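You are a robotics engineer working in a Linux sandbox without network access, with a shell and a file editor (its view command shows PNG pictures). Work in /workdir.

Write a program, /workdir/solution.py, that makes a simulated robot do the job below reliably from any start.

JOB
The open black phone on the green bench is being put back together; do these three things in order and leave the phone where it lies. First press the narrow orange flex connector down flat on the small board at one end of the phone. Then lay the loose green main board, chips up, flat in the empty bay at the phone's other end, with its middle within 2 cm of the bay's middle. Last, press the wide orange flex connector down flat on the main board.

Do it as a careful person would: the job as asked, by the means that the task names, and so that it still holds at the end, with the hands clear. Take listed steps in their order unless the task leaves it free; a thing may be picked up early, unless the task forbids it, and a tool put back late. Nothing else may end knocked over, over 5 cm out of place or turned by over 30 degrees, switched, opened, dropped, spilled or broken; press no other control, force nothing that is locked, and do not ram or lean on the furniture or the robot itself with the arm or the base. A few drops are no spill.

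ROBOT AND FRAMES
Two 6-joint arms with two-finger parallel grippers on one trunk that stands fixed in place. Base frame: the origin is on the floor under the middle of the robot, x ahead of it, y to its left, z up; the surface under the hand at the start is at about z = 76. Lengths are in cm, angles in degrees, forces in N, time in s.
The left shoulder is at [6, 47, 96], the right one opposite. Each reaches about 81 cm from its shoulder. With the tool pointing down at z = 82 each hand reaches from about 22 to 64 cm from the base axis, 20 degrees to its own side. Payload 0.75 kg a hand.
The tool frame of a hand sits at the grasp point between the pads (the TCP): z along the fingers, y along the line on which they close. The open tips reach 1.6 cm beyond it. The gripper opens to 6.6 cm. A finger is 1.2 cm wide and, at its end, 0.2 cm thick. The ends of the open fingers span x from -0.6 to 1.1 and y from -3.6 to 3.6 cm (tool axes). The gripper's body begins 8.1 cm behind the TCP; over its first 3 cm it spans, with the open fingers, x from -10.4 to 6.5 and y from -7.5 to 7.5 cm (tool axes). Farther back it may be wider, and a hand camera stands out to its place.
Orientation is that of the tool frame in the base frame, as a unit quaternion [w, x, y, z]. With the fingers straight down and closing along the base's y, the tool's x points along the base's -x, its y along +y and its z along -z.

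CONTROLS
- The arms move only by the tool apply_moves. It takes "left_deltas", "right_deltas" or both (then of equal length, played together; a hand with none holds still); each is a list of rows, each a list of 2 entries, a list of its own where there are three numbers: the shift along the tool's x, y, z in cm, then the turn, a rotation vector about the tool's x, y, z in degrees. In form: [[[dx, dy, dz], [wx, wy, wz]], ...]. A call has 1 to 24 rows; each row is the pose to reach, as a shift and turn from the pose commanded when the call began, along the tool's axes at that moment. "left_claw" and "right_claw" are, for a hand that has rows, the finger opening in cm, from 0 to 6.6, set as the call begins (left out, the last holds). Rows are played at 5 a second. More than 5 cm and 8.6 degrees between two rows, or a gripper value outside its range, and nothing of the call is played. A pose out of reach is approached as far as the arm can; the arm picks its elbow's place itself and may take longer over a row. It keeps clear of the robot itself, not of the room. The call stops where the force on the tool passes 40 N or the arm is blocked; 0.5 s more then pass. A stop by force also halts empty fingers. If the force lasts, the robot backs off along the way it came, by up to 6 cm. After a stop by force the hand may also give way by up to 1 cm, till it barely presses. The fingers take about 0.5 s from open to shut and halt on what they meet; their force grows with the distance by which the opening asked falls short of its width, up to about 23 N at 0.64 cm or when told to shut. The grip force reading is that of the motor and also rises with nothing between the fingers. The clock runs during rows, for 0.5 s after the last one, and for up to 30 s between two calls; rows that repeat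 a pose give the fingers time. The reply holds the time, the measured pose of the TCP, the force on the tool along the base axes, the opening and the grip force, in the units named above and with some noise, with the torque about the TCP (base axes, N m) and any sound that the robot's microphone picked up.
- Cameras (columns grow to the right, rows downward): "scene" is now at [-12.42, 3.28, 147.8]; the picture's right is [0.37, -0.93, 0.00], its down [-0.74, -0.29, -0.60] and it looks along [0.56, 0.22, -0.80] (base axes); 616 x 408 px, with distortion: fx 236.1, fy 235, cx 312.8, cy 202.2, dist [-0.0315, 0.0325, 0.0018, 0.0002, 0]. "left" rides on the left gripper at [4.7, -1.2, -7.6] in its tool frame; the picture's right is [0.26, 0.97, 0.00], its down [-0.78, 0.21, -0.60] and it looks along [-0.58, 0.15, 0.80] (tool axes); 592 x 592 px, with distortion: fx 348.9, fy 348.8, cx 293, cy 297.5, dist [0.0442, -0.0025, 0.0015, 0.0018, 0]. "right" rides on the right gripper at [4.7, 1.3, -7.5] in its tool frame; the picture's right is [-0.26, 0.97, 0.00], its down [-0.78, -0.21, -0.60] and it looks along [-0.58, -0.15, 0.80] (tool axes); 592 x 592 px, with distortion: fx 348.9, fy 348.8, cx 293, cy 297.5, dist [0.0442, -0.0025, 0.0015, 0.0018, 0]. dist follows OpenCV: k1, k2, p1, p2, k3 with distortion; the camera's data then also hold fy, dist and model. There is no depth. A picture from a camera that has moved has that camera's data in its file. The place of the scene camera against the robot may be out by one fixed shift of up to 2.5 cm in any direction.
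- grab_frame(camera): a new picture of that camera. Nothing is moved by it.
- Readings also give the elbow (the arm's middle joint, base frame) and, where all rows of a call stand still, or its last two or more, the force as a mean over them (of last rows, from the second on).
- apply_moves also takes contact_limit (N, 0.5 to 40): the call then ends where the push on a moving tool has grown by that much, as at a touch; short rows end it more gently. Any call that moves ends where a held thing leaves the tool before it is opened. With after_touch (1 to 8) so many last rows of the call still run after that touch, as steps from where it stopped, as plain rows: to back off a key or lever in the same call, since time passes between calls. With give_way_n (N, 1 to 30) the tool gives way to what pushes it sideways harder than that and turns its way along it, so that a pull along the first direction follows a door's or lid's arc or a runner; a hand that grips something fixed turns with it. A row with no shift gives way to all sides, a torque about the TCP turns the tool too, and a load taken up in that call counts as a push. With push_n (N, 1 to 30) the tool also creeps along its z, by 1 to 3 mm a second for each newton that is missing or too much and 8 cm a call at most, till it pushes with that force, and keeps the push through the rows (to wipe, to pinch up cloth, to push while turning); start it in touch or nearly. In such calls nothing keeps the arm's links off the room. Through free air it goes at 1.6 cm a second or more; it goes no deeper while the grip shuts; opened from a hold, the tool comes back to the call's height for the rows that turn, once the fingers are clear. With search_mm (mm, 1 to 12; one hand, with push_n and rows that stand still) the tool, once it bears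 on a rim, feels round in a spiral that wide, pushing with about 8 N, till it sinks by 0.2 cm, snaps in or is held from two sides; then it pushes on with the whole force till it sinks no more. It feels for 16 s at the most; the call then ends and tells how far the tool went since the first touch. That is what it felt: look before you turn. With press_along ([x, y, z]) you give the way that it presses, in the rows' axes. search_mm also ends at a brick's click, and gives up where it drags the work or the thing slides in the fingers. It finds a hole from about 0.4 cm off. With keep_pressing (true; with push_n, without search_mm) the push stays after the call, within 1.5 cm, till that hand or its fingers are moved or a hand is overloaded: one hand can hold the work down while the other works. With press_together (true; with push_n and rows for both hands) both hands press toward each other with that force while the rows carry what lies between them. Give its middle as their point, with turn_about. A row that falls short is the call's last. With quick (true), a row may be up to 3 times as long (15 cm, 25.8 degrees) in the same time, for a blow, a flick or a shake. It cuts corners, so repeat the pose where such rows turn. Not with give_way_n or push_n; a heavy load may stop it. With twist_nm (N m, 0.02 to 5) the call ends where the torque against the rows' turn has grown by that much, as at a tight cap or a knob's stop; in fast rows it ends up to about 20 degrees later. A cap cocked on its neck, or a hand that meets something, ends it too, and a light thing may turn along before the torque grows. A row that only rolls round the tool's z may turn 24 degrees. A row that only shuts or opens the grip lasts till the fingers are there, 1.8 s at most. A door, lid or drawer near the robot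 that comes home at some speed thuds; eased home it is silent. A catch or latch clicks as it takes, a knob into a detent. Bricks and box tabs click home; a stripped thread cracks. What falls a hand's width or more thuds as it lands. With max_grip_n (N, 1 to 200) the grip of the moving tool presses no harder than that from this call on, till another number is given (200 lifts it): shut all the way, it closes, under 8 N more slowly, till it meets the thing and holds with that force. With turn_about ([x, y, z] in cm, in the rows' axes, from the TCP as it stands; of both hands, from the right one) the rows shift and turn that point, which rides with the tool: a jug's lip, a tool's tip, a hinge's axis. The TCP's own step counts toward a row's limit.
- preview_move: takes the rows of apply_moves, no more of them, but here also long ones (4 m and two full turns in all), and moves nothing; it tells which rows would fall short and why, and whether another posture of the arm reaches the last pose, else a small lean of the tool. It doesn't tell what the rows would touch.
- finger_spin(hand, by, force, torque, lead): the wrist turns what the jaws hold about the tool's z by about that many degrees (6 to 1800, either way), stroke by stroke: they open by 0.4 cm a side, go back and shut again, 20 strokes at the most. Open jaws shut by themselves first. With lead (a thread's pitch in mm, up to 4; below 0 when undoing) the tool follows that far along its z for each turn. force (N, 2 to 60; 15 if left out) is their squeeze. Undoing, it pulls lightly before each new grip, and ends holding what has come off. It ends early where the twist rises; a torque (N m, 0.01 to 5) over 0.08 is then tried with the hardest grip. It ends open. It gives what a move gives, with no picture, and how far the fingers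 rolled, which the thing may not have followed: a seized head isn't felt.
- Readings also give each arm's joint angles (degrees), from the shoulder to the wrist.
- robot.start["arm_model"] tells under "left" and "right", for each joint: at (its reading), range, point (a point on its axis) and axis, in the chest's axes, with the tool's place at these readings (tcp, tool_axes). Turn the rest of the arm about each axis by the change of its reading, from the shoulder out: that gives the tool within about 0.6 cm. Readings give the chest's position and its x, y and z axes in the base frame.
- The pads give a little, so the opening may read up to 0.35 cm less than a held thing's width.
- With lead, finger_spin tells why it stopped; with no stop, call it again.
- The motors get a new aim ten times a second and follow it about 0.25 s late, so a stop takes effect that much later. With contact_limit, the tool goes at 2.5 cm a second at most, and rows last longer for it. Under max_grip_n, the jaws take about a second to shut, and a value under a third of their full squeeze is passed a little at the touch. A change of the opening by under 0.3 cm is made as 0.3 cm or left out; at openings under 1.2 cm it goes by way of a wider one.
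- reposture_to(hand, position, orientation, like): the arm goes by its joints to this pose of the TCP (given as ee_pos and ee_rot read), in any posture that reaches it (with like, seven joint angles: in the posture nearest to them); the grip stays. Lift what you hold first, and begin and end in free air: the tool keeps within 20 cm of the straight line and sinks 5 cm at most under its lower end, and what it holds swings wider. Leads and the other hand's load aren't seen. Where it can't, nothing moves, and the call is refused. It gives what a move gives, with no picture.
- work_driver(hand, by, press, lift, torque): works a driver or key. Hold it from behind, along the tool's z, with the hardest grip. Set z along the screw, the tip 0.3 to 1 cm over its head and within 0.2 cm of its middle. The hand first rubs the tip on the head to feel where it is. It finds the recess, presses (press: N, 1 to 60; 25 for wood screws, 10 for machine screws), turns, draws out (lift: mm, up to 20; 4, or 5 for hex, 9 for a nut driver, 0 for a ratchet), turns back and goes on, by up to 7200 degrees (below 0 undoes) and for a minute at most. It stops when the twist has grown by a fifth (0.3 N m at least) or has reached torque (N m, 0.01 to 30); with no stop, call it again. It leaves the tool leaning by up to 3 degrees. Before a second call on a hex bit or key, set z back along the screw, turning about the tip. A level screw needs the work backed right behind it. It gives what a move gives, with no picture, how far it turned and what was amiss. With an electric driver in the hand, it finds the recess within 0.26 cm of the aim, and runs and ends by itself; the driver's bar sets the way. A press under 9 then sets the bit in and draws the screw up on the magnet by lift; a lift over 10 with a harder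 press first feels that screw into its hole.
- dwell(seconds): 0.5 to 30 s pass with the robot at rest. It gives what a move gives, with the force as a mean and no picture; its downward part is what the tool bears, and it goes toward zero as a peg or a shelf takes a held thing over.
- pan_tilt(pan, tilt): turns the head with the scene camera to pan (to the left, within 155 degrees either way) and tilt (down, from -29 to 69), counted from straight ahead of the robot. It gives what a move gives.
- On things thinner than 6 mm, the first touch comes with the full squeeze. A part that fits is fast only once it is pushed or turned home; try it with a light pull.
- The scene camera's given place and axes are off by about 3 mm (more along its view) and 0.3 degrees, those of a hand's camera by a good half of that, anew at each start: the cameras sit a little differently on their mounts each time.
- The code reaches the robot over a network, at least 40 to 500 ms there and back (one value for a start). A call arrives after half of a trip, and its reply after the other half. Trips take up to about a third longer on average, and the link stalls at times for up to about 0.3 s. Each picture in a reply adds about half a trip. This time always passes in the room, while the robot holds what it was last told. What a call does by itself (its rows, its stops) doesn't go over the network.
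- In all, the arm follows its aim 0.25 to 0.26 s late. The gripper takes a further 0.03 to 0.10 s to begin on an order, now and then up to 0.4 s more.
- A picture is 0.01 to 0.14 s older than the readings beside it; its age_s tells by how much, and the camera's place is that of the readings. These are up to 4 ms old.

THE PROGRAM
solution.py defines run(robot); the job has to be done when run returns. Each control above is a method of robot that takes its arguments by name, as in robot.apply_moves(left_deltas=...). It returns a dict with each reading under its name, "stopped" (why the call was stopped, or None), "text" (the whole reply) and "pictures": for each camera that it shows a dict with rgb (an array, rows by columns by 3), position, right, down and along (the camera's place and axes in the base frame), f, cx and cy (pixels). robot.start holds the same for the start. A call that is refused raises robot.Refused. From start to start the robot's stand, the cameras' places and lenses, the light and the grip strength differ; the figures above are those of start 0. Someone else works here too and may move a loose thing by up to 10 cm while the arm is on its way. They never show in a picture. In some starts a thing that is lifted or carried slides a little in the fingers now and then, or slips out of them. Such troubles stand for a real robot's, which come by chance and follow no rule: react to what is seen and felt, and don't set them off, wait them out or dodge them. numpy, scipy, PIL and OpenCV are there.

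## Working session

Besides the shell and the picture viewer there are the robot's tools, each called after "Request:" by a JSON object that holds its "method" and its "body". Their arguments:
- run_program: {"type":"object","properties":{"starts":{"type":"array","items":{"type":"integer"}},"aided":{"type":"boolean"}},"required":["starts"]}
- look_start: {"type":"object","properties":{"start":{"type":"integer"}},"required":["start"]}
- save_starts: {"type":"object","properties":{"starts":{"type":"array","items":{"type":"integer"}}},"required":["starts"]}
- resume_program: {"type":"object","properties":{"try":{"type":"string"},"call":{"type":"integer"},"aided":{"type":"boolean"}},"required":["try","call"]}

Start 0 reads:
clock: 0.0
left_ee_pos: [32.35, 14.36, 103.31]
left_ee_rot: [-0.004, 0.0, 1.0, 0.005]
left_contact_force: [-0.4, -0.1, 0.1]
left_wrist_torque: [0.05, 0.02, -0.01]
left_grip_width: 6.6
left_gripper_force: 0.1
left_joint angles: [51.1, 12.3, 0.0, 79.2, 0.0, 89.2, 51.0]
left_elbow: [13.72, 37.5, 123.99]
right_ee_pos: [34.14, -9.1, 98.51]
right_ee_rot: [-0.003, 0.0, 1.0, -0.005]
right_contact_force: [0.1, 1.2, 0.0]
right_wrist_torque: [-0.03, 0.03, 0.01]
right_grip_width: 6.6
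right_gripper_force: 0.0
right_joint angles: [53.4, 23.8, 0.0, 71.1, 0.0, 85.8, 53.3]
right_elbow: [16.51, -32.89, 120.99]
chest position: [-0.02, 0.0, 96.0]
chest axes: [[1.0, -0.0002, 0.0], [0.0002, 1.0, 0.0], [0.0, 0.0, 1.0]]
head pan, tilt: [21.6, 53.1]
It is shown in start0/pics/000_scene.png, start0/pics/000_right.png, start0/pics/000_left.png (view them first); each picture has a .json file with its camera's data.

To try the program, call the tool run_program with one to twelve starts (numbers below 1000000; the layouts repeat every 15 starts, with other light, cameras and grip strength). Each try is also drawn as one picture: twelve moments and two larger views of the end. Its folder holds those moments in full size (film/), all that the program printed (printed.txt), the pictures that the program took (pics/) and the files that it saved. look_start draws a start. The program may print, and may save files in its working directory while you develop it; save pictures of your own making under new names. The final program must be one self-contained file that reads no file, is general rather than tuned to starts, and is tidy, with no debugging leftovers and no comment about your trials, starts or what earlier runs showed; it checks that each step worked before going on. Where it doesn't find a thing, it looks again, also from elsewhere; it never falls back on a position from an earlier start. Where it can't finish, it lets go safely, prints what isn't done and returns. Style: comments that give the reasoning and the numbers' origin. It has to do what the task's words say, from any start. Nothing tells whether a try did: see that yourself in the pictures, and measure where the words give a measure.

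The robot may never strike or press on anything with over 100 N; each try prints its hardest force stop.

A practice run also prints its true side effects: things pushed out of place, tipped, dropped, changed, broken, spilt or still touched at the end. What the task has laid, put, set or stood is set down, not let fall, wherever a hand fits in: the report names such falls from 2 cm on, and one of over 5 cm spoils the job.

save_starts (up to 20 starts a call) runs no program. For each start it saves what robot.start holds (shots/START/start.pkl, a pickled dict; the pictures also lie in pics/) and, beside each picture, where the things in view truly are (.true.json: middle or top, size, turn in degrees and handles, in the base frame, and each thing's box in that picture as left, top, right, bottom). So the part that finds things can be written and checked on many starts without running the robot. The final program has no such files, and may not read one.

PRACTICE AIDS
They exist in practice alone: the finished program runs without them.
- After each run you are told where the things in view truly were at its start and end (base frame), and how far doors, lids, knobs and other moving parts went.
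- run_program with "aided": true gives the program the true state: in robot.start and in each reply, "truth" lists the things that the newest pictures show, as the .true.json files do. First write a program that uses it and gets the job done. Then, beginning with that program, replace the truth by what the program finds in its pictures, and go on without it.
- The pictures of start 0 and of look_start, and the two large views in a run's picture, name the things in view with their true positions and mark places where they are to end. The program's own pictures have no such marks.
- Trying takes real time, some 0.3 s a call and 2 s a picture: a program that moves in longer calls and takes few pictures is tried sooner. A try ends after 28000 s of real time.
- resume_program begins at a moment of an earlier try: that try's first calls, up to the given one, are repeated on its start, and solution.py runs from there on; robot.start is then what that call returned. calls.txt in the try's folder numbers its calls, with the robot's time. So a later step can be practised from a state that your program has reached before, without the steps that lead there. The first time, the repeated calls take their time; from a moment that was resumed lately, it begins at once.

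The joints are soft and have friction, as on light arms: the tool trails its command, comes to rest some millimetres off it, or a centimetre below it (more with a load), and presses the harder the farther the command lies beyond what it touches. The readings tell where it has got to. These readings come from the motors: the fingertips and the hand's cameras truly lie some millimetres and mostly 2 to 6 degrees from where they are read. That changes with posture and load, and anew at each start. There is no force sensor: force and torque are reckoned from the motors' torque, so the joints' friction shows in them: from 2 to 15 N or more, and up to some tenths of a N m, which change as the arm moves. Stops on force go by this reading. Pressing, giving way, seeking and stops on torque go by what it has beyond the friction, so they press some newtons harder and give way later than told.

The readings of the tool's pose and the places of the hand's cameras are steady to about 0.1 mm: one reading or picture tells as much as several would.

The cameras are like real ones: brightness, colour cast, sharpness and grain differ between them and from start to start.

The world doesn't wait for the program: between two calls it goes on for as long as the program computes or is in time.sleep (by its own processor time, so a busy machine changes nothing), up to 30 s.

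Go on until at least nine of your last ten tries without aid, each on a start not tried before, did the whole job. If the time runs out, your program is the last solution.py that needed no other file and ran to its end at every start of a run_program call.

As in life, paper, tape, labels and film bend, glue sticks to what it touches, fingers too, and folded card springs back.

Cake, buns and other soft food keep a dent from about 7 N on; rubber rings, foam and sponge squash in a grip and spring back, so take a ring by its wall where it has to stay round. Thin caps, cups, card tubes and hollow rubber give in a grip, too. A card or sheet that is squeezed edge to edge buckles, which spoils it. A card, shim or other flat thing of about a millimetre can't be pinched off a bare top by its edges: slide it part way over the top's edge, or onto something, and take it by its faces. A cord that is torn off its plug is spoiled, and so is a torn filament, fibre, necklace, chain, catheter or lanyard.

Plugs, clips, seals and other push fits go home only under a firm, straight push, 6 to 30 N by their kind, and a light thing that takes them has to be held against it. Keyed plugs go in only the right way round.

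```bash
cd /workdir; ls -laR . | head -50; cat start0/pics/*.json; nproc; free -g; python3 -c "import numpy, scipy, cv2, PIL; print(numpy.__version__, scipy.__version__, cv2.__version__, PIL.__version__)"; python3 --version
```

```text
.:
total 16
drwxr-xr-x  4 agent agent 4096 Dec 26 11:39 .
drwxr-xr-x 22 root  root  4096 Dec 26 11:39 ..
drwxr-xr-x  2 agent agent 4096 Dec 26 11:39 pics
drwxr-xr-x  3 agent agent 4096 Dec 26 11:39 start0

./pics:
total 8
drwxr-xr-x 2 agent agent 4096 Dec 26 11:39 .
drwxr-xr-x 4 agent agent 4096 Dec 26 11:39 ..

./start0:
total 12
drwxr-xr-x 3 agent agent 4096 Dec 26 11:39 .
drwxr-xr-x 4 agent agent 4096 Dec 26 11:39 ..
drwxr-xr-x 2 agent agent 4096 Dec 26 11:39 pics

./start0/pics:
total 1440
drwxr-xr-x 2 agent agent   4096 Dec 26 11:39 .
drwxr-xr-x 3 agent agent   4096 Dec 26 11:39 ..
-rw-r--r-- 1 agent agent    271 Jan  1  1970 000_left.json
-rw-r--r-- 1 agent agent 567165 Jan  1  1970 000_left.png
-rw-r--r-- 1 agent agent    274 Jan  1  1970 000_right.json
-rw-r--r-- 1 agent agent 501924 Jan  1  1970 000_right.png
-rw-r--r-- 1 agent agent    273 Jan  1  1970 000_scene.json
-rw-r--r-- 1 agent agent 378319 Jan  1  1970 000_scene.png
{"position": [27.6, 13.0, 110.81], "right": [-0.2543, 0.9671, 0.0112], "down": [0.7802, 0.1984, 0.5932], "along": [0.5714, 0.1595, -0.805], "f": 348.9, "cx": 293.0, "cy": 297.5, "fy": 348.8, "dist": [0.0442, -0.0025, 0.0015, 0.0018, 0], "model": "radial", "age_s": 0.036}{"position": [29.45, -7.68, 106.08], "right": [0.2566, 0.9665, -0.0116], "down": [0.779, -0.1998, 0.5943], "along": [0.572, -0.1616, -0.8042], "f": 348.9, "cx": 293.0, "cy": 297.5, "fy": 348.8, "dist": [0.0442, -0.0025, 0.0015, 0.0018, 0], "model": "radial", "age_s": 0.027}{"position": [-12.42, 3.28, 147.8], "right": [0.3685, -0.9296, 0.0], "down":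 [-0.7434, -0.2947, -0.6004], "along": [0.5582, 0.2212, -0.7997], "f": 236.1, "cx": 312.8, "cy": 202.2, "fy": 235.0, "dist": [-0.0315, 0.0325, 0.0018, 0.0002, 0], "model": "radial", "age_s": 0.019}2
               total        used        free      shared  buff/cache   available
Mem:               3           0           3           0           0           3
Swap:              0           0           0
2.3.5 1.16.1 4.12.0 12.3.0
Python 3.13.15
```

View /workdir/start0/pics/000_scene.png

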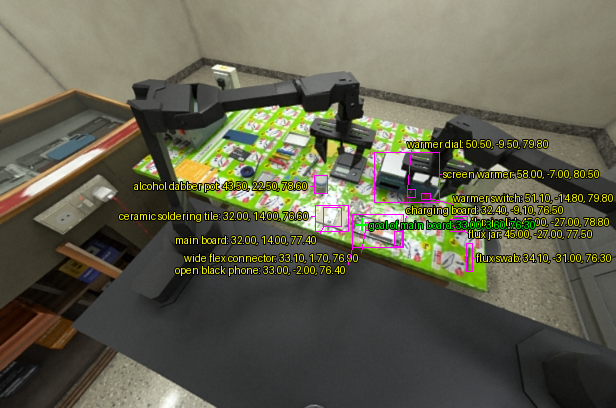

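View /workdir/start0/pics/000_right.png

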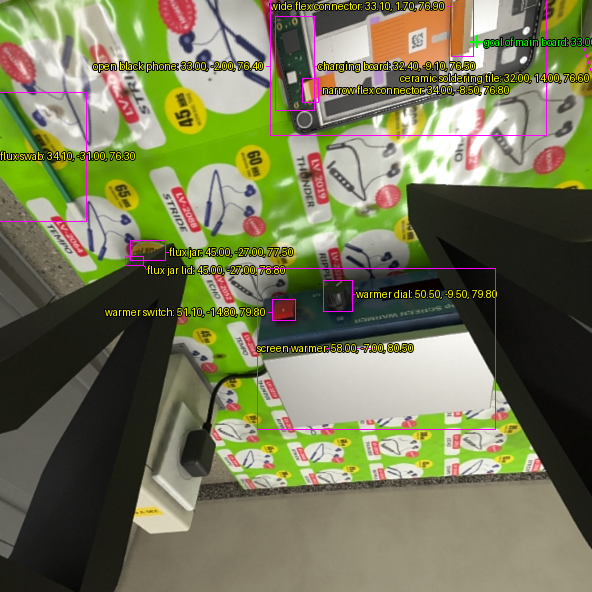

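View /workdir/start0/pics/000_left.png

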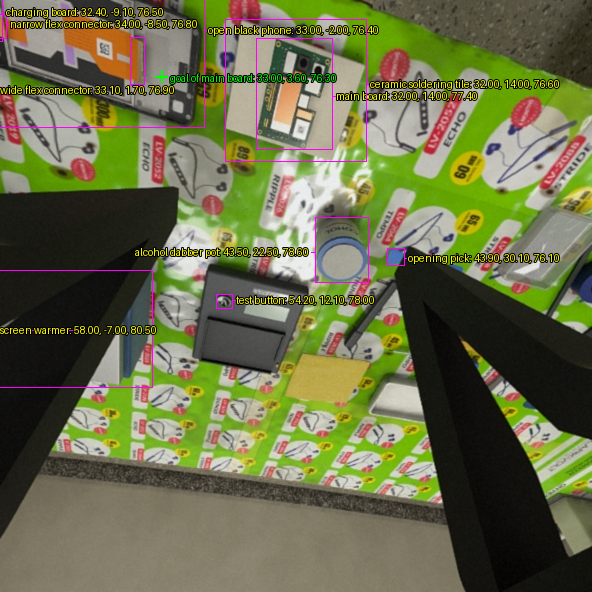

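Request:
{"method": "save_starts", "body": {"starts": [0,1,2,3,4,5,6,7,8,9,10,11,12,13,14]}}

```text
shots/0: start.pkl, pics/000_scene.true.json, pics/000_right.true.json, pics/000_left.true.json
shots/1: start.pkl, pics/000_scene.true.json, pics/000_right.true.json, pics/000_left.true.json
shots/2: start.pkl, pics/000_scene.true.json, pics/000_right.true.json, pics/000_left.true.json
shots/3: start.pkl, pics/000_scene.true.json, pics/000_right.true.json, pics/000_left.true.json
shots/4: start.pkl, pics/000_scene.true.json, pics/000_right.true.json, pics/000_left.true.json
shots/5: start.pkl, pics/000_scene.true.json, pics/000_right.true.json, pics/000_left.true.json
shots/6: start.pkl, pics/000_scene.true.json, pics/000_right.true.json, pics/000_left.true.json
shots/7: start.pkl, pics/000_scene.true.json, pics/000_right.true.json, pics/000_left.true.json
shots/8: start.pkl, pics/000_scene.true.json, pics/000_right.true.json, pics/000_left.true.json
shots/9: start.pkl, pics/000_scene.true.json, pics/000_right.true.json, pics/000_left.true.json
shots/10: start.pkl, pics/000_scene.true.json, pics/000_right.true.json, pics/000_left.true.json
shots/11: start.pkl, pics/000_scene.true.json, pics/000_right.true.json, pics/000_left.true.json
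shots/12: start.pkl, pics/000_scene.true.json, pics/000_right.true.json, pics/000_left.true.json
shots/13: start.pkl, pics/000_scene.true.json, pics/000_right.true.json, pics/000_left.true.json
shots/14: start.pkl, pics/000_scene.true.json, pics/000_right.true.json, pics/000_left.true.json
```

```bash
cd /workdir; ls shots/0 shots/0/pics; cat shots/0/pics/000_scene.true.json; echo; python3 -c "
import pickle
d=pickle.load(open('shots/0/start.pkl','rb'))
for k,v in d.items():
    if k=='pictures':
        for c,p in v.items():
            print(c,{a:(b if a!='rgb' else b.shape) for a,b in p.items()})
    else: print(k,repr(v))
"
```

```text
shots/0:
pics
start.pkl

shots/0/pics:
000_left.json
000_left.png
000_left.true.json
000_right.json
000_right.png
000_right.true.json
000_scene.json
000_scene.png
000_scene.true.json
{"time_s": 0.0, "things": [{"name": "narrow flex connector", "centre": [34.0, -8.5, 76.8], "handles": [[34.0, -8.8, 77.0]], "moves": "turns", "axis": [-1.0, 0.0, 0.0], "pivot": [33.0, -8.0, 76.6], "now": 22.0, "shut_open": [0.0, 100.0]}, {"name": "main board", "centre": [32.0, 14.0, 77.4], "size": [4.5, 6.9, 0.3], "yaw": -90.0, "tilt": 0, "foot_top_z": [77.2, 77.5], "box": [323, 207, 341, 226]}, {"name": "main board bay", "top": [33.0, 3.6, 76.3], "size": [4.0, 6.0], "yaw": -89.0}, {"name": "wide flex connector", "centre": [33.1, 1.7, 76.9], "handles": [[33.1, 1.9, 77.0]], "moves": "turns", "axis": [1.0, 0.0, 0.0], "pivot": [33.0, 1.0, 76.6], "now": 24.0, "shut_open": [0.0, 100.0], "box": [365, 222, 370, 230]}, {"name": "charging board", "centre": [32.4, -9.1, 76.5], "size": [1.6, 5.2, 0.3], "yaw": -90.0, "tilt": 0, "foot_top_z": [76.4, 76.7], "box": [394, 231, 402, 246]}, {"name": "open black phone", "centre": [33.0, -2.0, 76.4], "size": [16.4, 7.6, 0.9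], "yaw": -90.0, "tilt": 0, "foot_top_z": [76.0, 76.9], "box": [352, 214, 403, 247]}, {"name": "warmer dial", "centre": [50.5, -9.5, 79.8], "handles": [[50.1, -9.5, 79.8]], "moves": "turns", "axis": [1.0, 0.0, 0.0], "pivot": [51.5, -9.5, 79.8], "now": 0.0, "shut_open": [0.0, 270.0], "box": [407, 189, 415, 197]}, {"name": "warmer switch", "centre": [51.1, -14.8, 79.8], "handles": [[50.7, -14.8, 80.6]], "moves": "turns", "axis": [0.0, 1.0, 0.0], "pivot": [51.3, -14.8, 79.8], "now": -11.0, "shut_open": [-11.0, 11.0], "box": [421, 193, 430, 199]}, {"name": "ceramic soldering tile", "centre": [32.0, 14.0, 76.6], "size": [10.0, 7.6, 1.2], "yaw": -90.0, "tilt": 0, "foot_top_z": [76.0, 77.2], "box": [315, 205, 348, 231]}, {"name": "alcohol dabber pot", "centre": [43.5, 22.5, 78.6], "size": [5.0, 5.0, 5.3], "yaw": -90.0, "tilt": 0, "foot_top_z": [76.0, 81.3], "box": [314, 175, 327, 193]}, {"name": "flux jar lid", "centre": [45.0, -27.0, 78.8], "size": [4.0, 4.0, 1.0], "yaw": -90.0, "tilt": 0, "foot_top_z": [78.3, 79.3], "box": [453, 216, 467, 227]}, {"name": "screen warmer", "centre": [58.0, -7.0, 80.5], "size": [21.0, 13.0, 9.0], "yaw": -90.0, "tilt": 0, "foot_top_z": [76.0, 85.0], "box": [374, 152, 439, 202]}, {"name": "flux jar", "centre": [45.0, -27.0, 77.5], "size": [4.8, 4.8, 3.0], "yaw": -90.0, "tilt": 0, "foot_top_z": [76.0, 79.0], "box": [449, 219, 464, 231]}, {"name": "flux swab", "centre": [34.1, -31.0, 76.3], "size": [10.3, 0.8, 0.6], "yaw": -4.0, "tilt": 0, "foot_top_z": [75.9, 76.6], "box": [466, 243, 472, 271]}, {"name": "test button", "centre": [54.2, 12.1, 78.0], "handles": [[54.2, 12.1, 78.2]], "moves": "slides", "axis": [0.0, 0.0, -1.0], "now": -0.0, "shut_open": [0.0, 0.2]}, {"name": "opening pick", "centre": [43.9, 30.1, 76.1], "size": [2.1, 2.5, 0.1], "yaw":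 10.0, "tilt": 0, "foot_top_z": [76.0, 76.1]}]}
stopped None
text 'clock: 0.0\nleft_ee_pos: [32.35, 14.36, 103.31]\nleft_ee_rot: [-0.004, 0.0, 1.0, 0.005]\nleft_contact_force: [-0.4, -0.1, 0.1]\nleft_wrist_torque: [0.05, 0.02, -0.01]\nleft_grip_width: 6.6\nleft_gripper_force: 0.1\nleft_joint angles: [51.1, 12.3, 0.0, 79.2, 0.0, 89.2, 51.0]\nleft_elbow: [13.72, 37.5, 123.99]\nright_ee_pos: [34.14, -9.1, 98.51]\nright_ee_rot: [-0.003, 0.0, 1.0, -0.005]\nright_contact_force: [0.1, 1.2, 0.0]\nright_wrist_torque: [-0.03, 0.03, 0.01]\nright_grip_width: 6.6\nright_gripper_force: 0.0\nright_joint angles: [53.4, 23.8, 0.0, 71.1, 0.0, 85.8, 53.3]\nright_elbow: [16.51, -32.89, 120.99]\nchest position: [-0.02, 0.0, 96.0]\nchest axes: [[1.0, -0.0002, 0.0], [0.0002, 1.0, 0.0], [0.0, 0.0, 1.0]]\nhead pan, tilt: [21.6, 53.1]'
clock 0.0
left_ee_pos [32.35, 14.36, 103.31]
left_ee_rot [-0.004, 0.0, 1.0, 0.005]
left_contact_force [-0.4, -0.1, 0.1]
left_wrist_torque [0.05, 0.02, -0.01]
left_grip_width 6.6
left_gripper_force 0.1
left_joint angles [51.1, 12.3, 0.0, 79.2, 0.0, 89.2, 51.0]
left_elbow [13.72, 37.5, 123.99]
right_ee_pos [34.14, -9.1, 98.51]
right_ee_rot [-0.003, 0.0, 1.0, -0.005]
right_contact_force [0.1, 1.2, 0.0]
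right_wrist_torque [-0.03, 0.03, 0.01]
right_grip_width 6.6
right_gripper_force 0.0
right_joint angles [53.4, 23.8, 0.0, 71.1, 0.0, 85.8, 53.3]
right_elbow [16.51, -32.89, 120.99]
chest position [-0.02, 0.0, 96.0]
chest axes [[1.0, -0.0002, 0.0], [0.0002, 1.0, 0.0], [0.0, 0.0, 1.0]]
head pan, tilt [21.6, 53.1]
scene {'position': array([-12.42,   3.28, 147.8 ]), 'right': array([ 0.3685, -0.9296,  0.    ]), 'down': array([-0.7434, -0.2947, -0.6004]), 'along': array([ 0.5582,  0.2212, -0.7997]), 'f': 236.1, 'cx': 312.8, 'cy': 202.2, 'fy': 235.0, 'dist': array([-0.0315,  0.0325,  0.0018,  0.0002,  0.    ]), 'model': 'radial', 'age_s': 0.019, 'rgb': (408, 616, 3)}
right {'position': array([ 29.45,  -7.68, 106.08]), 'right': array([ 0.2566,  0.9665, -0.0116]), 'down': array([ 0.779 , -0.1998,  0.5943]), 'along': array([ 0.572 , -0.1616, -0.8042]), 'f': 348.9, 'cx': 293.0, 'cy': 297.5, 'fy': 348.8, 'dist': array([ 0.0442, -0.0025,  0.0015,  0.0018,  0.    ]), 'model': 'radial', 'age_s': 0.027, 'rgb': (592, 592, 3)}
left {'position': array([ 27.6 ,  13.  , 110.81]), 'right': array([-0.2543,  0.9671,  0.0112]), 'down': array([0.7802, 0.1984, 0.5932]), 'along': array([ 0.5714,  0.1595, -0.805 ]), 'f': 348.9, 'cx': 293.0, 'cy': 297.5, 'fy': 348.8, 'dist': array([ 0.0442, -0.0025,  0.0015,  0.0018,  0.    ]), 'model': 'radial', 'age_s': 0.036, 'rgb': (592, 592, 3)}
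arm_model {'left': {'at': [51.09, 12.3, 0.0, 79.17, 0.01, 89.25, 51.04], 'range': [[-175.0, 175.0], [-104.0, 70.0], [0.0, 0.0], [2.0, 178.0], [-175.0, 175.0], [-105.0, 126.0], [-175.0, 175.0]], 'point': [[6.0, 47.0, -4.8], [6.0, 47.0, 0.0], [6.0, 47.0, 0.0], [13.67, 37.5, 28.04], [26.23, 21.94, 27.53], [32.5, 14.16, 27.27], [32.42, 14.27, 16.8]], 'axis': [[0.0, 0.0, -1.0], [0.7781, 0.6281, 0.0], [0.0, 0.0, 0.0], [0.7781, 0.6281, 0.0], [-0.6279, 0.7779, 0.0256], [0.7781, 0.6281, -0.0001], [0.0079, -0.0097, 0.9999]], 'slides': [False, False, False, False, False, False, False], 'tcp': [32.35, 14.36, 7.3], 'tool_axes': [[-1.0, 0.0, 0.0071], [0.0001, 1.0, 0.0097], [-0.0071, 0.0097, -0.9999]]}, 'right': {'at': [53.42, 23.83, 0.0, 71.05, -0.03, 85.84, 53.33], 'range': [[-175.0, 175.0], [-104.0, 70.0], [0.0, 0.0], [2.0, 178.0], [-175.0, 175.0], [-105.0, 126.0], [-175.0, 175.0]], 'point': [[6.0, -47.0, -4.81], [6.0, -47.0, 0.0], [6.0, -47.0, 0.0], [16.47, -32.89, 25.04], [28.35, -16.89, 23.33], [34.29, -8.89, 22.48], [34.21, -9.0, 12.01]], 'axis': [[0.0, 0.0, 1.0], [-0.803, 0.596, 0.0], [0.0, 0.0, 0.0], [-0.803, 0.596, 0.0], [0.5939, 0.8001, -0.0851], [-0.803, 0.596, -0.0006], [-0.007, -0.0104, -0.9999]], 'slides': [False, False, False, False, False, False, False], 'tcp': [34.15, -9.1, 2.51], 'tool_axes': [[-1.0, -0.0007, 0.0062], [-0.0008, 0.9999, -0.0104], [-0.0062, -0.0104, -0.9999]]}}
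```

```bash
cd /workdir; cat > tools_truth.py <<'E'
import json,pickle,sys
for s in range(15):
    T={}
    for c in ['scene','left','right']:
        for t in json.load(open(f'shots/{s}/pics/000_{c}.true.json'))['things']:
            T[t['name']]=t
    d=pickle.load(open(f'shots/{s}/start.pkl','rb'))
    print('=====',s,d['left_ee_pos'],d['right_ee_pos'],d['head pan, tilt'],d['chest position'], d['pictures']['scene']['position'], d['pictures']['scene']['f'], d['pictures']['left']['f'])
    for n,t in T.items():
        t=dict(t);t.pop('name');t.pop('box',None)
        if n in('narrow flex connector','main board','main board bay','wide flex connector','charging board','open black phone','ceramic soldering tile'):
            print('  ',n,t)
    print('   others:',[(n,t.get('centre')) for n,t in T.items() if n not in ('narrow flex connector','main board','main board bay','wide flex connector','charging board','open black phone','ceramic soldering tile')])
E
python3 tools_truth.py
```

```text
===== 0 [32.35, 14.36, 103.31] [34.14, -9.1, 98.51] [21.6, 53.1] [-0.02, 0.0, 96.0] [-12.42   3.28 147.8 ] 236.1 348.9
   narrow flex connector {'centre': [34.0, -8.5, 76.8], 'handles': [[34.0, -8.8, 77.0]], 'moves': 'turns', 'axis': [-1.0, 0.0, 0.0], 'pivot': [33.0, -8.0, 76.6], 'now': 22.0, 'shut_open': [0.0, 100.0]}
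   main board {'centre': [32.0, 14.0, 77.4], 'size': [4.5, 6.9, 0.3], 'yaw': -90.0, 'tilt': 0, 'foot_top_z': [77.2, 77.5]}
   main board bay {'top': [33.0, 3.6, 76.3], 'size': [4.0, 6.0], 'yaw': -89.0}
   wide flex connector {'centre': [33.1, 1.7, 76.9], 'handles': [[33.1, 1.9, 77.0]], 'moves': 'turns', 'axis': [1.0, 0.0, 0.0], 'pivot': [33.0, 1.0, 76.6], 'now': 24.0, 'shut_open': [0.0, 100.0]}
   charging board {'centre': [32.4, -9.1, 76.5], 'size': [1.6, 5.2, 0.3], 'yaw': -90.0, 'tilt': 0, 'foot_top_z': [76.4, 76.7]}
   open black phone {'centre': [33.0, -2.0, 76.4], 'size': [16.4, 7.6, 0.9], 'yaw': -90.0, 'tilt': 0, 'foot_top_z': [76.0, 76.9]}
   ceramic soldering tile {'centre': [32.0, 14.0, 76.6], 'size': [10.0, 7.6, 1.2], 'yaw': -90.0, 'tilt': 0, 'foot_top_z': [76.0, 77.2]}
   others: [('warmer dial', [50.5, -9.5, 79.8]), ('warmer switch', [51.1, -14.8, 79.8]), ('alcohol dabber pot', [43.5, 22.5, 78.6]), ('flux jar lid', [45.0, -27.0, 78.8]), ('screen warmer', [58.0, -7.0, 80.5]), ('flux jar', [45.0, -27.0, 77.5]), ('flux swab', [34.1, -31.0, 76.3]), ('test button', [54.2, 12.1, 78.0]), ('opening pick', [43.9, 30.1, 76.1])]
===== 1 [37.55, 18.33, 98.17] [39.98, -11.99, 94.88] [19.4, 58.2] [0.01, 0.01, 96.01] [-12.97   2.72 147.05] 247.4 348.9
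   narrow flex connector {'centre': [44.0, -8.5, 76.8], 'handles': [[44.0, -8.8, 77.0]], 'moves': 'turns', 'axis': [-1.0, 0.0, 0.0], 'pivot': [43.0, -8.0, 76.6], 'now': 22.0, 'shut_open': [0.0, 100.0]}
   main board {'centre': [42.0, 14.0, 77.4], 'size': [4.5, 6.9, 0.3], 'yaw': -90.0, 'tilt': 0, 'foot_top_z': [77.2, 77.5]}
   main board bay {'top': [43.0, 3.6, 76.3], 'size': [4.0, 6.0], 'yaw': -89.0}
   wide flex connector {'centre': [43.1, 1.7, 76.9], 'handles': [[43.1, 1.9, 77.0]], 'moves': 'turns', 'axis': [1.0, 0.0, 0.0], 'pivot': [43.0, 1.0, 76.6], 'now': 24.0, 'shut_open': [0.0, 100.0]}
   charging board {'centre': [42.4, -9.1, 76.5], 'size': [1.6, 5.2, 0.3], 'yaw': -90.0, 'tilt': 0, 'foot_top_z': [76.4, 76.7]}
   open black phone {'centre': [43.0, -2.0, 76.4], 'size': [16.4, 7.6, 0.9], 'yaw': -90.0, 'tilt': 0, 'foot_top_z': [76.0, 76.9]}
   ceramic soldering tile {'centre': [42.0, 14.0, 76.6], 'size': [10.0, 7.6, 1.2], 'yaw': -90.0, 'tilt': 0, 'foot_top_z': [76.0, 77.2]}
   others: [('alcohol dabber pot', [53.5, 22.5, 78.6]), ('warmer dial', [60.5, -9.5, 79.8]), ('warmer switch', [61.1, -14.8, 79.8]), ('flux jar lid', [55.0, -27.0, 78.8]), ('flux swab', [44.1, -31.0, 76.3]), ('flux jar', [55.0, -27.0, 77.5]), ('opening pick', [54.8, 33.7, 76.1]), ('screen warmer', [68.0, -7.0, 80.5])]
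===== 2 [43.43, 26.43, 98.62] [28.09, -7.21, 105.48] [-6.0, 62.8] [-0.01, 0.01, 95.99] [-13.27  -0.78 146.41] 261.9 348.9
   narrow flex connector {'centre': [39.0, -8.5, 76.8], 'handles': [[39.0, -8.8, 77.0]], 'moves': 'turns', 'axis': [-1.0, 0.0, 0.0], 'pivot': [38.0, -8.0, 76.6], 'now': 22.0, 'shut_open': [0.0, 100.0]}
   main board {'centre': [37.0, 14.0, 77.4], 'size': [4.5, 6.9, 0.3], 'yaw': -90.0, 'tilt': 0, 'foot_top_z': [77.2, 77.5]}
   main board bay {'top': [38.0, 3.6, 76.3], 'size': [4.0, 6.0], 'yaw': -89.0}
   wide flex connector {'centre': [38.1, 1.7, 76.9], 'handles': [[38.1, 1.9, 77.0]], 'moves': 'turns', 'axis': [1.0, 0.0, 0.0], 'pivot': [38.0, 1.0, 76.6], 'now': 24.0, 'shut_open': [0.0, 100.0]}
   ceramic soldering tile {'centre': [37.0, 14.0, 76.6], 'size': [10.0, 7.6, 1.2], 'yaw': -90.0, 'tilt': 0, 'foot_top_z': [76.0, 77.2]}
   charging board {'centre': [37.4, -9.1, 76.5], 'size': [1.6, 5.2, 0.3], 'yaw': -90.0, 'tilt': 0, 'foot_top_z': [76.4, 76.7]}
   open black phone {'centre': [38.0, -2.0, 76.4], 'size': [16.4, 7.6, 0.9], 'yaw': -90.0, 'tilt': 0, 'foot_top_z': [76.0, 76.9]}
   others: [('alcohol dabber pot', [48.5, 22.5, 78.6]), ('opening pick', [49.4, 37.0, 76.1]), ('board brush', [57.4, 30.3, 76.4]), ('screw tray', [43.4, 44.5, 76.9]), ('cross-head precision screwdriver', [54.9, 42.5, 76.7]), ('cell tester', [63.0, 15.5, 77.2]), ('star precision screwdriver', [58.5, 42.1, 76.7])]
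===== 3 [36.94, 19.52, 102.54] [28.23, -6.73, 102.26] [-7.7, 53.6] [0.02, -0.0, 96.01] [-11.94  -1.17 147.73] 265.9 348.9
   narrow flex connector {'centre': [34.0, -8.5, 76.8], 'handles': [[34.0, -8.8, 77.0]], 'moves': 'turns', 'axis': [-1.0, 0.0, 0.0], 'pivot': [33.0, -8.0, 76.6], 'now': 22.0, 'shut_open': [0.0, 100.0]}
   main board {'centre': [32.0, 14.0, 77.4], 'size': [4.5, 6.9, 0.3], 'yaw': -90.0, 'tilt': 0, 'foot_top_z': [77.2, 77.5]}
   main board bay {'top': [33.0, 3.6, 76.3], 'size': [4.0, 6.0], 'yaw': -89.0}
   wide flex connector {'centre': [33.1, 1.7, 76.9], 'handles': [[33.1, 1.9, 77.0]], 'moves': 'turns', 'axis': [1.0, 0.0, 0.0], 'pivot': [33.0, 1.0, 76.6], 'now': 24.0, 'shut_open': [0.0, 100.0]}
   charging board {'centre': [32.4, -9.1, 76.5], 'size': [1.6, 5.2, 0.3], 'yaw': -90.0, 'tilt': 0, 'foot_top_z': [76.4, 76.7]}
   open black phone {'centre': [33.0, -2.0, 76.4], 'size': [16.4, 7.6, 0.9], 'yaw': -90.0, 'tilt': 0, 'foot_top_z': [76.0, 76.9]}
   ceramic soldering tile {'centre': [32.0, 14.0, 76.6], 'size': [10.0, 7.6, 1.2], 'yaw': -90.0, 'tilt': 0, 'foot_top_z': [76.0, 77.2]}
   others: [('alcohol dabber pot', [43.5, 22.5, 78.6]), ('power key', [36.9, -0.1, 76.4]), ('opening pick', [44.4, 37.0, 76.1]), ('test button', [54.2, 12.1, 78.0]), ('board brush', [52.4, 30.3, 76.4]), ('warmer dial', [50.5, -9.5, 79.8]), ('cell tester', [58.0, 15.5, 77.2])]
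===== 4 [45.49, 27.99, 95.01] [33.08, -12.6, 100.54] [21.2, 55.9] [-0.01, 0.01, 95.99] [-12.75   3.08 147.38] 288.4 348.9
   narrow flex connector {'centre': [44.0, -8.5, 76.8], 'handles': [[44.0, -8.8, 77.0]], 'moves': 'turns', 'axis': [-1.0, 0.0, 0.0], 'pivot': [43.0, -8.0, 76.6], 'now': 22.0, 'shut_open': [0.0, 100.0]}
   main board {'centre': [42.0, 14.0, 77.4], 'size': [4.5, 6.9, 0.3], 'yaw': -90.0, 'tilt': 0, 'foot_top_z': [77.2, 77.5]}
   main board bay {'top': [43.0, 3.6, 76.3], 'size': [4.0, 6.0], 'yaw': -89.0}
   wide flex connector {'centre': [43.1, 1.7, 76.9], 'handles': [[43.1, 1.9, 77.0]], 'moves': 'turns', 'axis': [1.0, 0.0, 0.0], 'pivot': [43.0, 1.0, 76.6], 'now': 24.0, 'shut_open': [0.0, 100.0]}
   ceramic soldering tile {'centre': [42.0, 14.0, 76.6], 'size': [10.0, 7.6, 1.2], 'yaw': -90.0, 'tilt': 0, 'foot_top_z': [76.0, 77.2]}
   charging board {'centre': [42.4, -9.1, 76.5], 'size': [1.6, 5.2, 0.3], 'yaw': -90.0, 'tilt': 0, 'foot_top_z': [76.4, 76.7]}
   open black phone {'centre': [43.0, -2.0, 76.4], 'size': [16.4, 7.6, 0.9], 'yaw': -90.0, 'tilt': 0, 'foot_top_z': [76.0, 76.9]}
   others: [('alcohol dabber pot', [53.5, 22.5, 78.6]), ('opening pick', [54.4, 37.0, 76.1]), ('screw tray', [48.4, 44.5, 76.9]), ('board brush', [62.4, 30.3, 76.4]), ('cross-head precision screwdriver', [59.9, 42.5, 76.7]), ('star precision screwdriver', [63.5, 42.1, 76.7]), ('pry stick', [52.8, 50.8, 76.2])]
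===== 5 [41.42, 22.73, 100.68] [34.28, -8.62, 97.82] [-9.0, 55.8] [0.0, 0.0, 96.0] [-12.27  -1.33 147.39] 244.5 348.9
   narrow flex connector {'centre': [39.0, -8.5, 76.8], 'handles': [[39.0, -8.8, 77.0]], 'moves': 'turns', 'axis': [-1.0, 0.0, 0.0], 'pivot': [38.0, -8.0, 76.6], 'now': 22.0, 'shut_open': [0.0, 100.0]}
   main board {'centre': [37.0, 14.0, 77.4], 'size': [4.5, 6.9, 0.3], 'yaw': -90.0, 'tilt': 0, 'foot_top_z': [77.2, 77.5]}
   main board bay {'top': [38.0, 3.6, 76.3], 'size': [4.0, 6.0], 'yaw': -89.0}
   wide flex connector {'centre': [38.1, 1.7, 76.9], 'handles': [[38.1, 1.9, 77.0]], 'moves': 'turns', 'axis': [1.0, 0.0, 0.0], 'pivot': [38.0, 1.0, 76.6], 'now': 24.0, 'shut_open': [0.0, 100.0]}
   charging board {'centre': [37.4, -9.1, 76.5], 'size': [1.6, 5.2, 0.3], 'yaw': -90.0, 'tilt': 0, 'foot_top_z': [76.4, 76.7]}
   open black phone {'centre': [38.0, -2.0, 76.4], 'size': [16.4, 7.6, 0.9], 'yaw': -90.0, 'tilt': 0, 'foot_top_z': [76.0, 76.9]}
   ceramic soldering tile {'centre': [37.0, 14.0, 76.6], 'size': [10.0, 7.6, 1.2], 'yaw': -90.0, 'tilt': 0, 'foot_top_z': [76.0, 77.2]}
   others: [('alcohol dabber pot', [48.5, 22.5, 78.6]), ('opening pick', [49.4, 37.0, 76.1]), ('warmer dial', [55.5, -9.5, 79.8]), ('warmer switch', [56.1, -14.8, 79.8]), ('flux jar lid', [50.0, -27.0, 78.8]), ('board brush', [57.4, 30.3, 76.4]), ('test button', [59.2, 12.1, 78.0])]
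===== 6 [39.16, 23.54, 98.07] [34.16, -9.15, 92.67] [3.6, 56.1] [0.0, 0.01, 96.0] [-12.22   0.53 147.35] 265.0 348.9
   narrow flex connector {'centre': [34.0, -8.5, 76.8], 'handles': [[34.0, -8.8, 77.0]], 'moves': 'turns', 'axis': [-1.0, 0.0, 0.0], 'pivot': [33.0, -8.0, 76.6], 'now': 22.0, 'shut_open': [0.0, 100.0]}
   main board {'centre': [32.0, 14.0, 77.4], 'size': [4.5, 6.9, 0.3], 'yaw': -90.0, 'tilt': 0, 'foot_top_z': [77.2, 77.5]}
   main board bay {'top': [33.0, 3.6, 76.3], 'size': [4.0, 6.0], 'yaw': -89.0}
   wide flex connector {'centre': [33.1, 1.7, 76.9], 'handles': [[33.1, 1.9, 77.0]], 'moves': 'turns', 'axis': [1.0, 0.0, 0.0], 'pivot': [33.0, 1.0, 76.6], 'now': 24.0, 'shut_open': [0.0, 100.0]}
   charging board {'centre': [32.4, -9.1, 76.5], 'size': [1.6, 5.2, 0.3], 'yaw': -90.0, 'tilt': 0, 'foot_top_z': [76.4, 76.7]}
   open black phone {'centre': [33.0, -2.0, 76.4], 'size': [16.4, 7.6, 0.9], 'yaw': -90.0, 'tilt': 0, 'foot_top_z': [76.0, 76.9]}
   ceramic soldering tile {'centre': [32.0, 14.0, 76.6], 'size': [10.0, 7.6, 1.2], 'yaw': -90.0, 'tilt': 0, 'foot_top_z': [76.0, 77.2]}
   others: [('alcohol dabber pot', [43.5, 22.5, 78.6]), ('warmer dial', [50.5, -9.5, 79.8]), ('warmer switch', [51.1, -14.8, 79.8]), ('opening pick', [44.4, 37.0, 76.1]), ('flux jar lid', [45.0, -27.0, 78.8]), ('flux jar', [45.0, -27.0, 77.5]), ('board brush', [52.4, 30.3, 76.4])]
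===== 7 [32.97, 12.97, 98.37] [34.12, -9.44, 102.35] [-0.3, 48.6] [0.0, 0.02, 96.01] [-1.1210e+01 -4.0000e-02  1.4854e+02] 238.9 348.9
   narrow flex connector {'centre': [44.0, -8.5, 76.8], 'handles': [[44.0, -8.8, 77.0]], 'moves': 'turns', 'axis': [-1.0, 0.0, 0.0], 'pivot': [43.0, -8.0, 76.6], 'now': 22.0, 'shut_open': [0.0, 100.0]}
   main board {'centre': [42.0, 14.0, 77.4], 'size': [4.5, 6.9, 0.3], 'yaw': -90.0, 'tilt': 0, 'foot_top_z': [77.2, 77.5]}
   main board bay {'top': [43.0, 3.6, 76.3], 'size': [4.0, 6.0], 'yaw': -89.0}
   wide flex connector {'centre': [43.1, 1.7, 76.9], 'handles': [[43.1, 1.9, 77.0]], 'moves': 'turns', 'axis': [1.0, 0.0, 0.0], 'pivot': [43.0, 1.0, 76.6], 'now': 24.0, 'shut_open': [0.0, 100.0]}
   ceramic soldering tile {'centre': [42.0, 14.0, 76.6], 'size': [10.0, 7.6, 1.2], 'yaw': -90.0, 'tilt': 0, 'foot_top_z': [76.0, 77.2]}
   charging board {'centre': [42.4, -9.1, 76.5], 'size': [1.6, 5.2, 0.3], 'yaw': -90.0, 'tilt': 0, 'foot_top_z': [76.4, 76.7]}
   open black phone {'centre': [43.0, -2.0, 76.4], 'size': [16.4, 7.6, 0.9], 'yaw': -90.0, 'tilt': 0, 'foot_top_z': [76.0, 76.9]}
   others: [('alcohol dabber pot', [53.5, 22.5, 78.6]), ('warmer dial', [60.5, -9.5, 79.8]), ('flux swab', [44.1, -31.0, 76.3]), ('opening pick', [53.9, 30.1, 76.1]), ('warmer switch', [61.1, -14.8, 79.8]), ('flux jar lid', [55.0, -27.0, 78.8]), ('flux jar', [55.0, -27.0, 77.5]), ('test button', [64.2, 12.1, 78.0]), ('screen warmer', [68.0, -7.0, 80.5])]
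===== 8 [32.47, 14.15, 101.88] [39.42, -13.92, 97.01] [-1.8, 54.0] [0.0, 0.01, 95.98] [-11.92  -0.28 147.67] 325.5 348.9
   narrow flex connector {'centre': [39.0, -8.5, 76.8], 'handles': [[39.0, -8.8, 77.0]], 'moves': 'turns', 'axis': [-1.0, 0.0, 0.0], 'pivot': [38.0, -8.0, 76.6], 'now': 22.0, 'shut_open': [0.0, 100.0]}
   main board {'centre': [37.0, 14.0, 77.4], 'size': [4.5, 6.9, 0.3], 'yaw': -90.0, 'tilt': 0, 'foot_top_z': [77.2, 77.5]}
   main board bay {'top': [38.0, 3.6, 76.3], 'size': [4.0, 6.0], 'yaw': -89.0}
   wide flex connector {'centre': [38.1, 1.7, 76.9], 'handles': [[38.1, 1.9, 77.0]], 'moves': 'turns', 'axis': [1.0, 0.0, 0.0], 'pivot': [38.0, 1.0, 76.6], 'now': 24.0, 'shut_open': [0.0, 100.0]}
   charging board {'centre': [37.4, -9.1, 76.5], 'size': [1.6, 5.2, 0.3], 'yaw': -90.0, 'tilt': 0, 'foot_top_z': [76.4, 76.7]}
   open black phone {'centre': [38.0, -2.0, 76.4], 'size': [16.4, 7.6, 0.9], 'yaw': -90.0, 'tilt': 0, 'foot_top_z': [76.0, 76.9]}
   ceramic soldering tile {'centre': [37.0, 14.0, 76.6], 'size': [10.0, 7.6, 1.2], 'yaw': -90.0, 'tilt': 0, 'foot_top_z': [76.0, 77.2]}
   others: [('warmer switch', [56.1, -14.8, 79.8]), ('warmer dial', [55.5, -9.5, 79.8]), ('flux jar lid', [50.0, -27.0, 78.8]), ('power key', [41.9, -0.1, 76.4]), ('flux jar', [50.0, -27.0, 77.5]), ('flux swab', [39.1, -31.0, 76.3]), ('alcohol dabber pot', [48.5, 22.5, 78.6]), ('screen warmer', [63.0, -7.0, 80.5]), ('bench drawer', [46.3, -4.2, 65.9])]
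===== 9 [37.63, 18.17, 96.45] [40.27, -11.21, 95.46] [-9.4, 60.9] [-0.01, -0.01, 95.99] [-13.03  -1.27 146.66] 299.9 348.9
   main board {'centre': [32.0, 14.0, 77.4], 'size': [4.5, 6.9, 0.3], 'yaw': -90.0, 'tilt': 0, 'foot_top_z': [77.2, 77.5]}
   main board bay {'top': [33.0, 3.6, 76.3], 'size': [4.0, 6.0], 'yaw': -89.0}
   wide flex connector {'centre': [33.1, 1.7, 76.9], 'handles': [[33.1, 1.9, 77.0]], 'moves': 'turns', 'axis': [1.0, 0.0, 0.0], 'pivot': [33.0, 1.0, 76.6], 'now': 24.0, 'shut_open': [0.0, 100.0]}
   charging board {'centre': [32.4, -9.1, 76.5], 'size': [1.6, 5.2, 0.3], 'yaw': -90.0, 'tilt': 0, 'foot_top_z': [76.4, 76.7]}
   ceramic soldering tile {'centre': [32.0, 14.0, 76.6], 'size': [10.0, 7.6, 1.2], 'yaw': -90.0, 'tilt': 0, 'foot_top_z': [76.0, 77.2]}
   open black phone {'centre': [33.0, -2.0, 76.4], 'size': [16.4, 7.6, 0.9], 'yaw': -90.0, 'tilt': 0, 'foot_top_z': [76.0, 76.9]}
   others: [('warmer dial', [50.5, -9.5, 79.8]), ('warmer switch', [51.1, -14.8, 79.8]), ('alcohol dabber pot', [43.5, 22.5, 78.6]), ('power key', [36.9, -0.1, 76.4]), ('flux jar lid', [45.0, -27.0, 78.8]), ('screen warmer', [58.0, -7.0, 80.5]), ('flux jar', [45.0, -27.0, 77.5]), ('opening pick', [44.8, 33.7, 76.1]), ('test button', [54.2, 12.1, 78.0])]
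===== 10 [37.22, 19.16, 101.43] [33.54, -11.3, 99.35] [4.1, 51.1] [0.01, -0.02, 95.99] [-11.56   0.66 148.11] 285.9 348.9
   narrow flex connector {'centre': [44.0, -8.5, 76.8], 'handles': [[44.0, -8.8, 77.0]], 'moves': 'turns', 'axis': [-1.0, 0.0, 0.0], 'pivot': [43.0, -8.0, 76.6], 'now': 22.0, 'shut_open': [0.0, 100.0]}
   main board {'centre': [42.0, 14.0, 77.4], 'size': [4.5, 6.9, 0.3], 'yaw': -90.0, 'tilt': 0, 'foot_top_z': [77.2, 77.5]}
   main board bay {'top': [43.0, 3.6, 76.3], 'size': [4.0, 6.0], 'yaw': -89.0}
   wide flex connector {'centre': [43.1, 1.7, 76.9], 'handles': [[43.1, 1.9, 77.0]], 'moves': 'turns', 'axis': [1.0, 0.0, 0.0], 'pivot': [43.0, 1.0, 76.6], 'now': 24.0, 'shut_open': [0.0, 100.0]}
   charging board {'centre': [42.4, -9.1, 76.5], 'size': [1.6, 5.2, 0.3], 'yaw': -90.0, 'tilt': 0, 'foot_top_z': [76.4, 76.7]}
   ceramic soldering tile {'centre': [42.0, 14.0, 76.6], 'size': [10.0, 7.6, 1.2], 'yaw': -90.0, 'tilt': 0, 'foot_top_z': [76.0, 77.2]}
   open black phone {'centre': [43.0, -2.0, 76.4], 'size': [16.4, 7.6, 0.9], 'yaw': -90.0, 'tilt': 0, 'foot_top_z': [76.0, 76.9]}
   others: [('alcohol dabber pot', [53.5, 22.5, 78.6]), ('flux swab', [44.1, -31.0, 76.3]), ('opening pick', [54.4, 37.0, 76.1]), ('flux jar lid', [55.0, -27.0, 78.8]), ('warmer dial', [60.5, -9.5, 79.8]), ('warmer switch', [61.1, -14.8, 79.8]), ('flux jar', [55.0, -27.0, 77.5])]
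===== 11 [31.55, 16.14, 103.79] [33.0, -12.91, 103.09] [12.8, 50.0] [0.01, 0.0, 96.01] [-11.63   2.06 148.29] 235.5 348.9
   narrow flex connector {'centre': [39.0, -8.5, 76.8], 'handles': [[39.0, -8.8, 77.0]], 'moves': 'turns', 'axis': [-1.0, 0.0, 0.0], 'pivot': [38.0, -8.0, 76.6], 'now': 22.0, 'shut_open': [0.0, 100.0]}
   main board {'centre': [37.0, 14.0, 77.4], 'size': [4.5, 6.9, 0.3], 'yaw': -90.0, 'tilt': 0, 'foot_top_z': [77.2, 77.5]}
   main board bay {'top': [38.0, 3.6, 76.3], 'size': [4.0, 6.0], 'yaw': -89.0}
   wide flex connector {'centre': [38.1, 1.7, 76.9], 'handles': [[38.1, 1.9, 77.0]], 'moves': 'turns', 'axis': [1.0, 0.0, 0.0], 'pivot': [38.0, 1.0, 76.6], 'now': 24.0, 'shut_open': [0.0, 100.0]}
   charging board {'centre': [37.4, -9.1, 76.5], 'size': [1.6, 5.2, 0.3], 'yaw': -90.0, 'tilt': 0, 'foot_top_z': [76.4, 76.7]}
   ceramic soldering tile {'centre': [37.0, 14.0, 76.6], 'size': [10.0, 7.6, 1.2], 'yaw': -90.0, 'tilt': 0, 'foot_top_z': [76.0, 77.2]}
   open black phone {'centre': [38.0, -2.0, 76.4], 'size': [16.4, 7.6, 0.9], 'yaw': -90.0, 'tilt': 0, 'foot_top_z': [76.0, 76.9]}
   others: [('alcohol dabber pot', [48.5, 22.5, 78.6]), ('warmer dial', [55.5, -9.5, 79.8]), ('flux jar lid', [50.0, -27.0, 78.8]), ('warmer switch', [56.1, -14.8, 79.8]), ('flux swab', [39.1, -31.0, 76.3]), ('flux jar', [50.0, -27.0, 77.5]), ('opening pick', [49.8, 33.7, 76.1]), ('test button', [59.2, 12.1, 78.0])]
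===== 12 [40.03, 25.43, 101.64] [39.81, -12.54, 96.65] [7.0, 55.0] [-0.0, 0.0, 96.0] [-12.12   1.05 147.52] 240.4 348.9
   narrow flex connector {'centre': [39.0, -8.5, 76.8], 'handles': [[39.0, -8.8, 77.0]], 'moves': 'turns', 'axis': [-1.0, 0.0, 0.0], 'pivot': [38.0, -8.0, 76.6], 'now': 22.0, 'shut_open': [0.0, 100.0]}
   main board {'centre': [37.0, 14.0, 77.4], 'size': [4.5, 6.9, 0.3], 'yaw': -90.0, 'tilt': 0, 'foot_top_z': [77.2, 77.5]}
   main board bay {'top': [38.0, 3.6, 76.3], 'size': [4.0, 6.0], 'yaw': -89.0}
   wide flex connector {'centre': [38.1, 1.7, 76.9], 'handles': [[38.1, 1.9, 77.0]], 'moves': 'turns', 'axis': [1.0, 0.0, 0.0], 'pivot': [38.0, 1.0, 76.6], 'now': 24.0, 'shut_open': [0.0, 100.0]}
   charging board {'centre': [37.4, -9.1, 76.5], 'size': [1.6, 5.2, 0.3], 'yaw': -90.0, 'tilt': 0, 'foot_top_z': [76.4, 76.7]}
   open black phone {'centre': [38.0, -2.0, 76.4], 'size': [16.4, 7.6, 0.9], 'yaw': -90.0, 'tilt': 0, 'foot_top_z': [76.0, 76.9]}
   ceramic soldering tile {'centre': [37.0, 14.0, 76.6], 'size': [10.0, 7.6, 1.2], 'yaw': -90.0, 'tilt': 0, 'foot_top_z': [76.0, 77.2]}
   others: [('warmer dial', [55.5, -9.5, 79.8]), ('warmer switch', [56.1, -14.8, 79.8]), ('power key', [41.9, -0.1, 76.4]), ('flux jar lid', [50.0, -27.0, 78.8]), ('alcohol dabber pot', [48.5, 22.5, 78.6]), ('flux jar', [50.0, -27.0, 77.5]), ('flux swab', [39.1, -31.0, 76.3]), ('opening pick', [48.9, 30.1, 76.1]), ('screen warmer', [63.0, -7.0, 80.5])]
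===== 13 [38.52, 16.23, 98.65] [33.95, -9.98, 101.01] [-8.2, 43.8] [0.01, -0.01, 96.01] [-10.77  -1.43 149.35] 268.8 348.9
   narrow flex connector {'centre': [39.0, -8.5, 76.8], 'handles': [[39.0, -8.8, 77.0]], 'moves': 'turns', 'axis': [-1.0, 0.0, 0.0], 'pivot': [38.0, -8.0, 76.6], 'now': 22.0, 'shut_open': [0.0, 100.0]}
   main board {'centre': [37.0, 14.0, 77.4], 'size': [4.5, 6.9, 0.3], 'yaw': -90.0, 'tilt': 0, 'foot_top_z': [77.2, 77.5]}
   main board bay {'top': [38.0, 3.6, 76.3], 'size': [4.0, 6.0], 'yaw': -89.0}
   wide flex connector {'centre': [38.1, 1.7, 76.9], 'handles': [[38.1, 1.9, 77.0]], 'moves': 'turns', 'axis': [1.0, 0.0, 0.0], 'pivot': [38.0, 1.0, 76.6], 'now': 24.0, 'shut_open': [0.0, 100.0]}
   ceramic soldering tile {'centre': [37.0, 14.0, 76.6], 'size': [10.0, 7.6, 1.2], 'yaw': -90.0, 'tilt': 0, 'foot_top_z': [76.0, 77.2]}
   charging board {'centre': [37.4, -9.1, 76.5], 'size': [1.6, 5.2, 0.3], 'yaw': -90.0, 'tilt': 0, 'foot_top_z': [76.4, 76.7]}
   open black phone {'centre': [38.0, -2.0, 76.4], 'size': [16.4, 7.6, 0.9], 'yaw': -90.0, 'tilt': 0, 'foot_top_z': [76.0, 76.9]}
   others: [('alcohol dabber pot', [48.5, 22.5, 78.6]), ('opening pick', [49.4, 37.0, 76.1]), ('test button', [59.2, 12.1, 78.0]), ('warmer dial', [55.5, -9.5, 79.8]), ('warmer switch', [56.1, -14.8, 79.8]), ('flux jar lid', [50.0, -27.0, 78.8]), ('board brush', [57.4, 30.3, 76.4])]
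===== 14 [38.58, 16.12, 97.96] [38.03, -17.24, 95.29] [19.4, 53.1] [0.01, -0.0, 96.0] [-12.3    2.97 147.81] 277.2 348.9
   narrow flex connector {'centre': [39.0, -8.5, 76.8], 'handles': [[39.0, -8.8, 77.0]], 'moves': 'turns', 'axis': [-1.0, 0.0, 0.0], 'pivot': [38.0, -8.0, 76.6], 'now': 22.0, 'shut_open': [0.0, 100.0]}
   main board {'centre': [37.0, 14.0, 77.4], 'size': [4.5, 6.9, 0.3], 'yaw': -90.0, 'tilt': 0, 'foot_top_z': [77.2, 77.5]}
   main board bay {'top': [38.0, 3.6, 76.3], 'size': [4.0, 6.0], 'yaw': -89.0}
   wide flex connector {'centre': [38.1, 1.7, 76.9], 'handles': [[38.1, 1.9, 77.0]], 'moves': 'turns', 'axis': [1.0, 0.0, 0.0], 'pivot': [38.0, 1.0, 76.6], 'now': 24.0, 'shut_open': [0.0, 100.0]}
   charging board {'centre': [37.4, -9.1, 76.5], 'size': [1.6, 5.2, 0.3], 'yaw': -90.0, 'tilt': 0, 'foot_top_z': [76.4, 76.7]}
   ceramic soldering tile {'centre': [37.0, 14.0, 76.6], 'size': [10.0, 7.6, 1.2], 'yaw': -90.0, 'tilt': 0, 'foot_top_z': [76.0, 77.2]}
   open black phone {'centre': [38.0, -2.0, 76.4], 'size': [16.4, 7.6, 0.9], 'yaw': -90.0, 'tilt': 0, 'foot_top_z': [76.0, 76.9]}
   others: [('flux jar lid', [50.0, -27.0, 78.8]), ('alcohol dabber pot', [48.5, 22.5, 78.6]), ('flux swab', [39.1, -31.0, 76.3]), ('flux jar', [50.0, -27.0, 77.5]), ('warmer switch', [56.1, -14.8, 79.8]), ('warmer dial', [55.5, -9.5, 79.8]), ('power key', [41.9, -0.1, 76.4]), ('opening pick', [48.9, 30.1, 76.1]), ('test button', [59.2, 12.1, 78.0])]
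```

```bash
cd /workdir; mkdir -p v; python3 -c "
import cv2,numpy as np
ims=[cv2.imread(f'shots/{s}/pics/000_scene.png') for s in range(15)]
print([i.shape for i in ims])
ims=[cv2.resize(i,(616,408)) for i in ims]
cv2.imwrite('v/sc.png',np.vstack([np.hstack(ims[i*3:i*3+3]) for i in range(5)]))
for c in ['left','right']:
  ims=[cv2.imread(f'shots/{s}/pics/000_{c}.png') for s in range(15)]
  print([i.shape for i in ims])
  ims=[cv2.resize(i,(400,400)) for i in ims]
  cv2.imwrite(f'v/{c}.png',np.vstack([np.hstack(ims[i*5:i*5+5]) for i in range(3)]))
"
```

```text
[(408, 616, 3), (408, 616, 3), (408, 616, 3), (408, 616, 3), (408, 616, 3), (408, 616, 3), (408, 616, 3), (408, 616, 3), (408, 616, 3), (408, 616, 3), (408, 616, 3), (408, 616, 3), (408, 616, 3), (408, 616, 3), (408, 616, 3)]
[(592, 592, 3), (592, 592, 3), (592, 592, 3), (592, 592, 3), (592, 592, 3), (592, 592, 3), (592, 592, 3), (592, 592, 3), (592, 592, 3), (592, 592, 3), (592, 592, 3), (592, 592, 3), (592, 592, 3), (592, 592, 3), (592, 592, 3)]
[(592, 592, 3), (592, 592, 3), (592, 592, 3), (592, 592, 3), (592, 592, 3), (592, 592, 3), (592, 592, 3), (592, 592, 3), (592, 592, 3), (592, 592, 3), (592, 592, 3), (592, 592, 3), (592, 592, 3), (592, 592, 3), (592, 592, 3)]
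```

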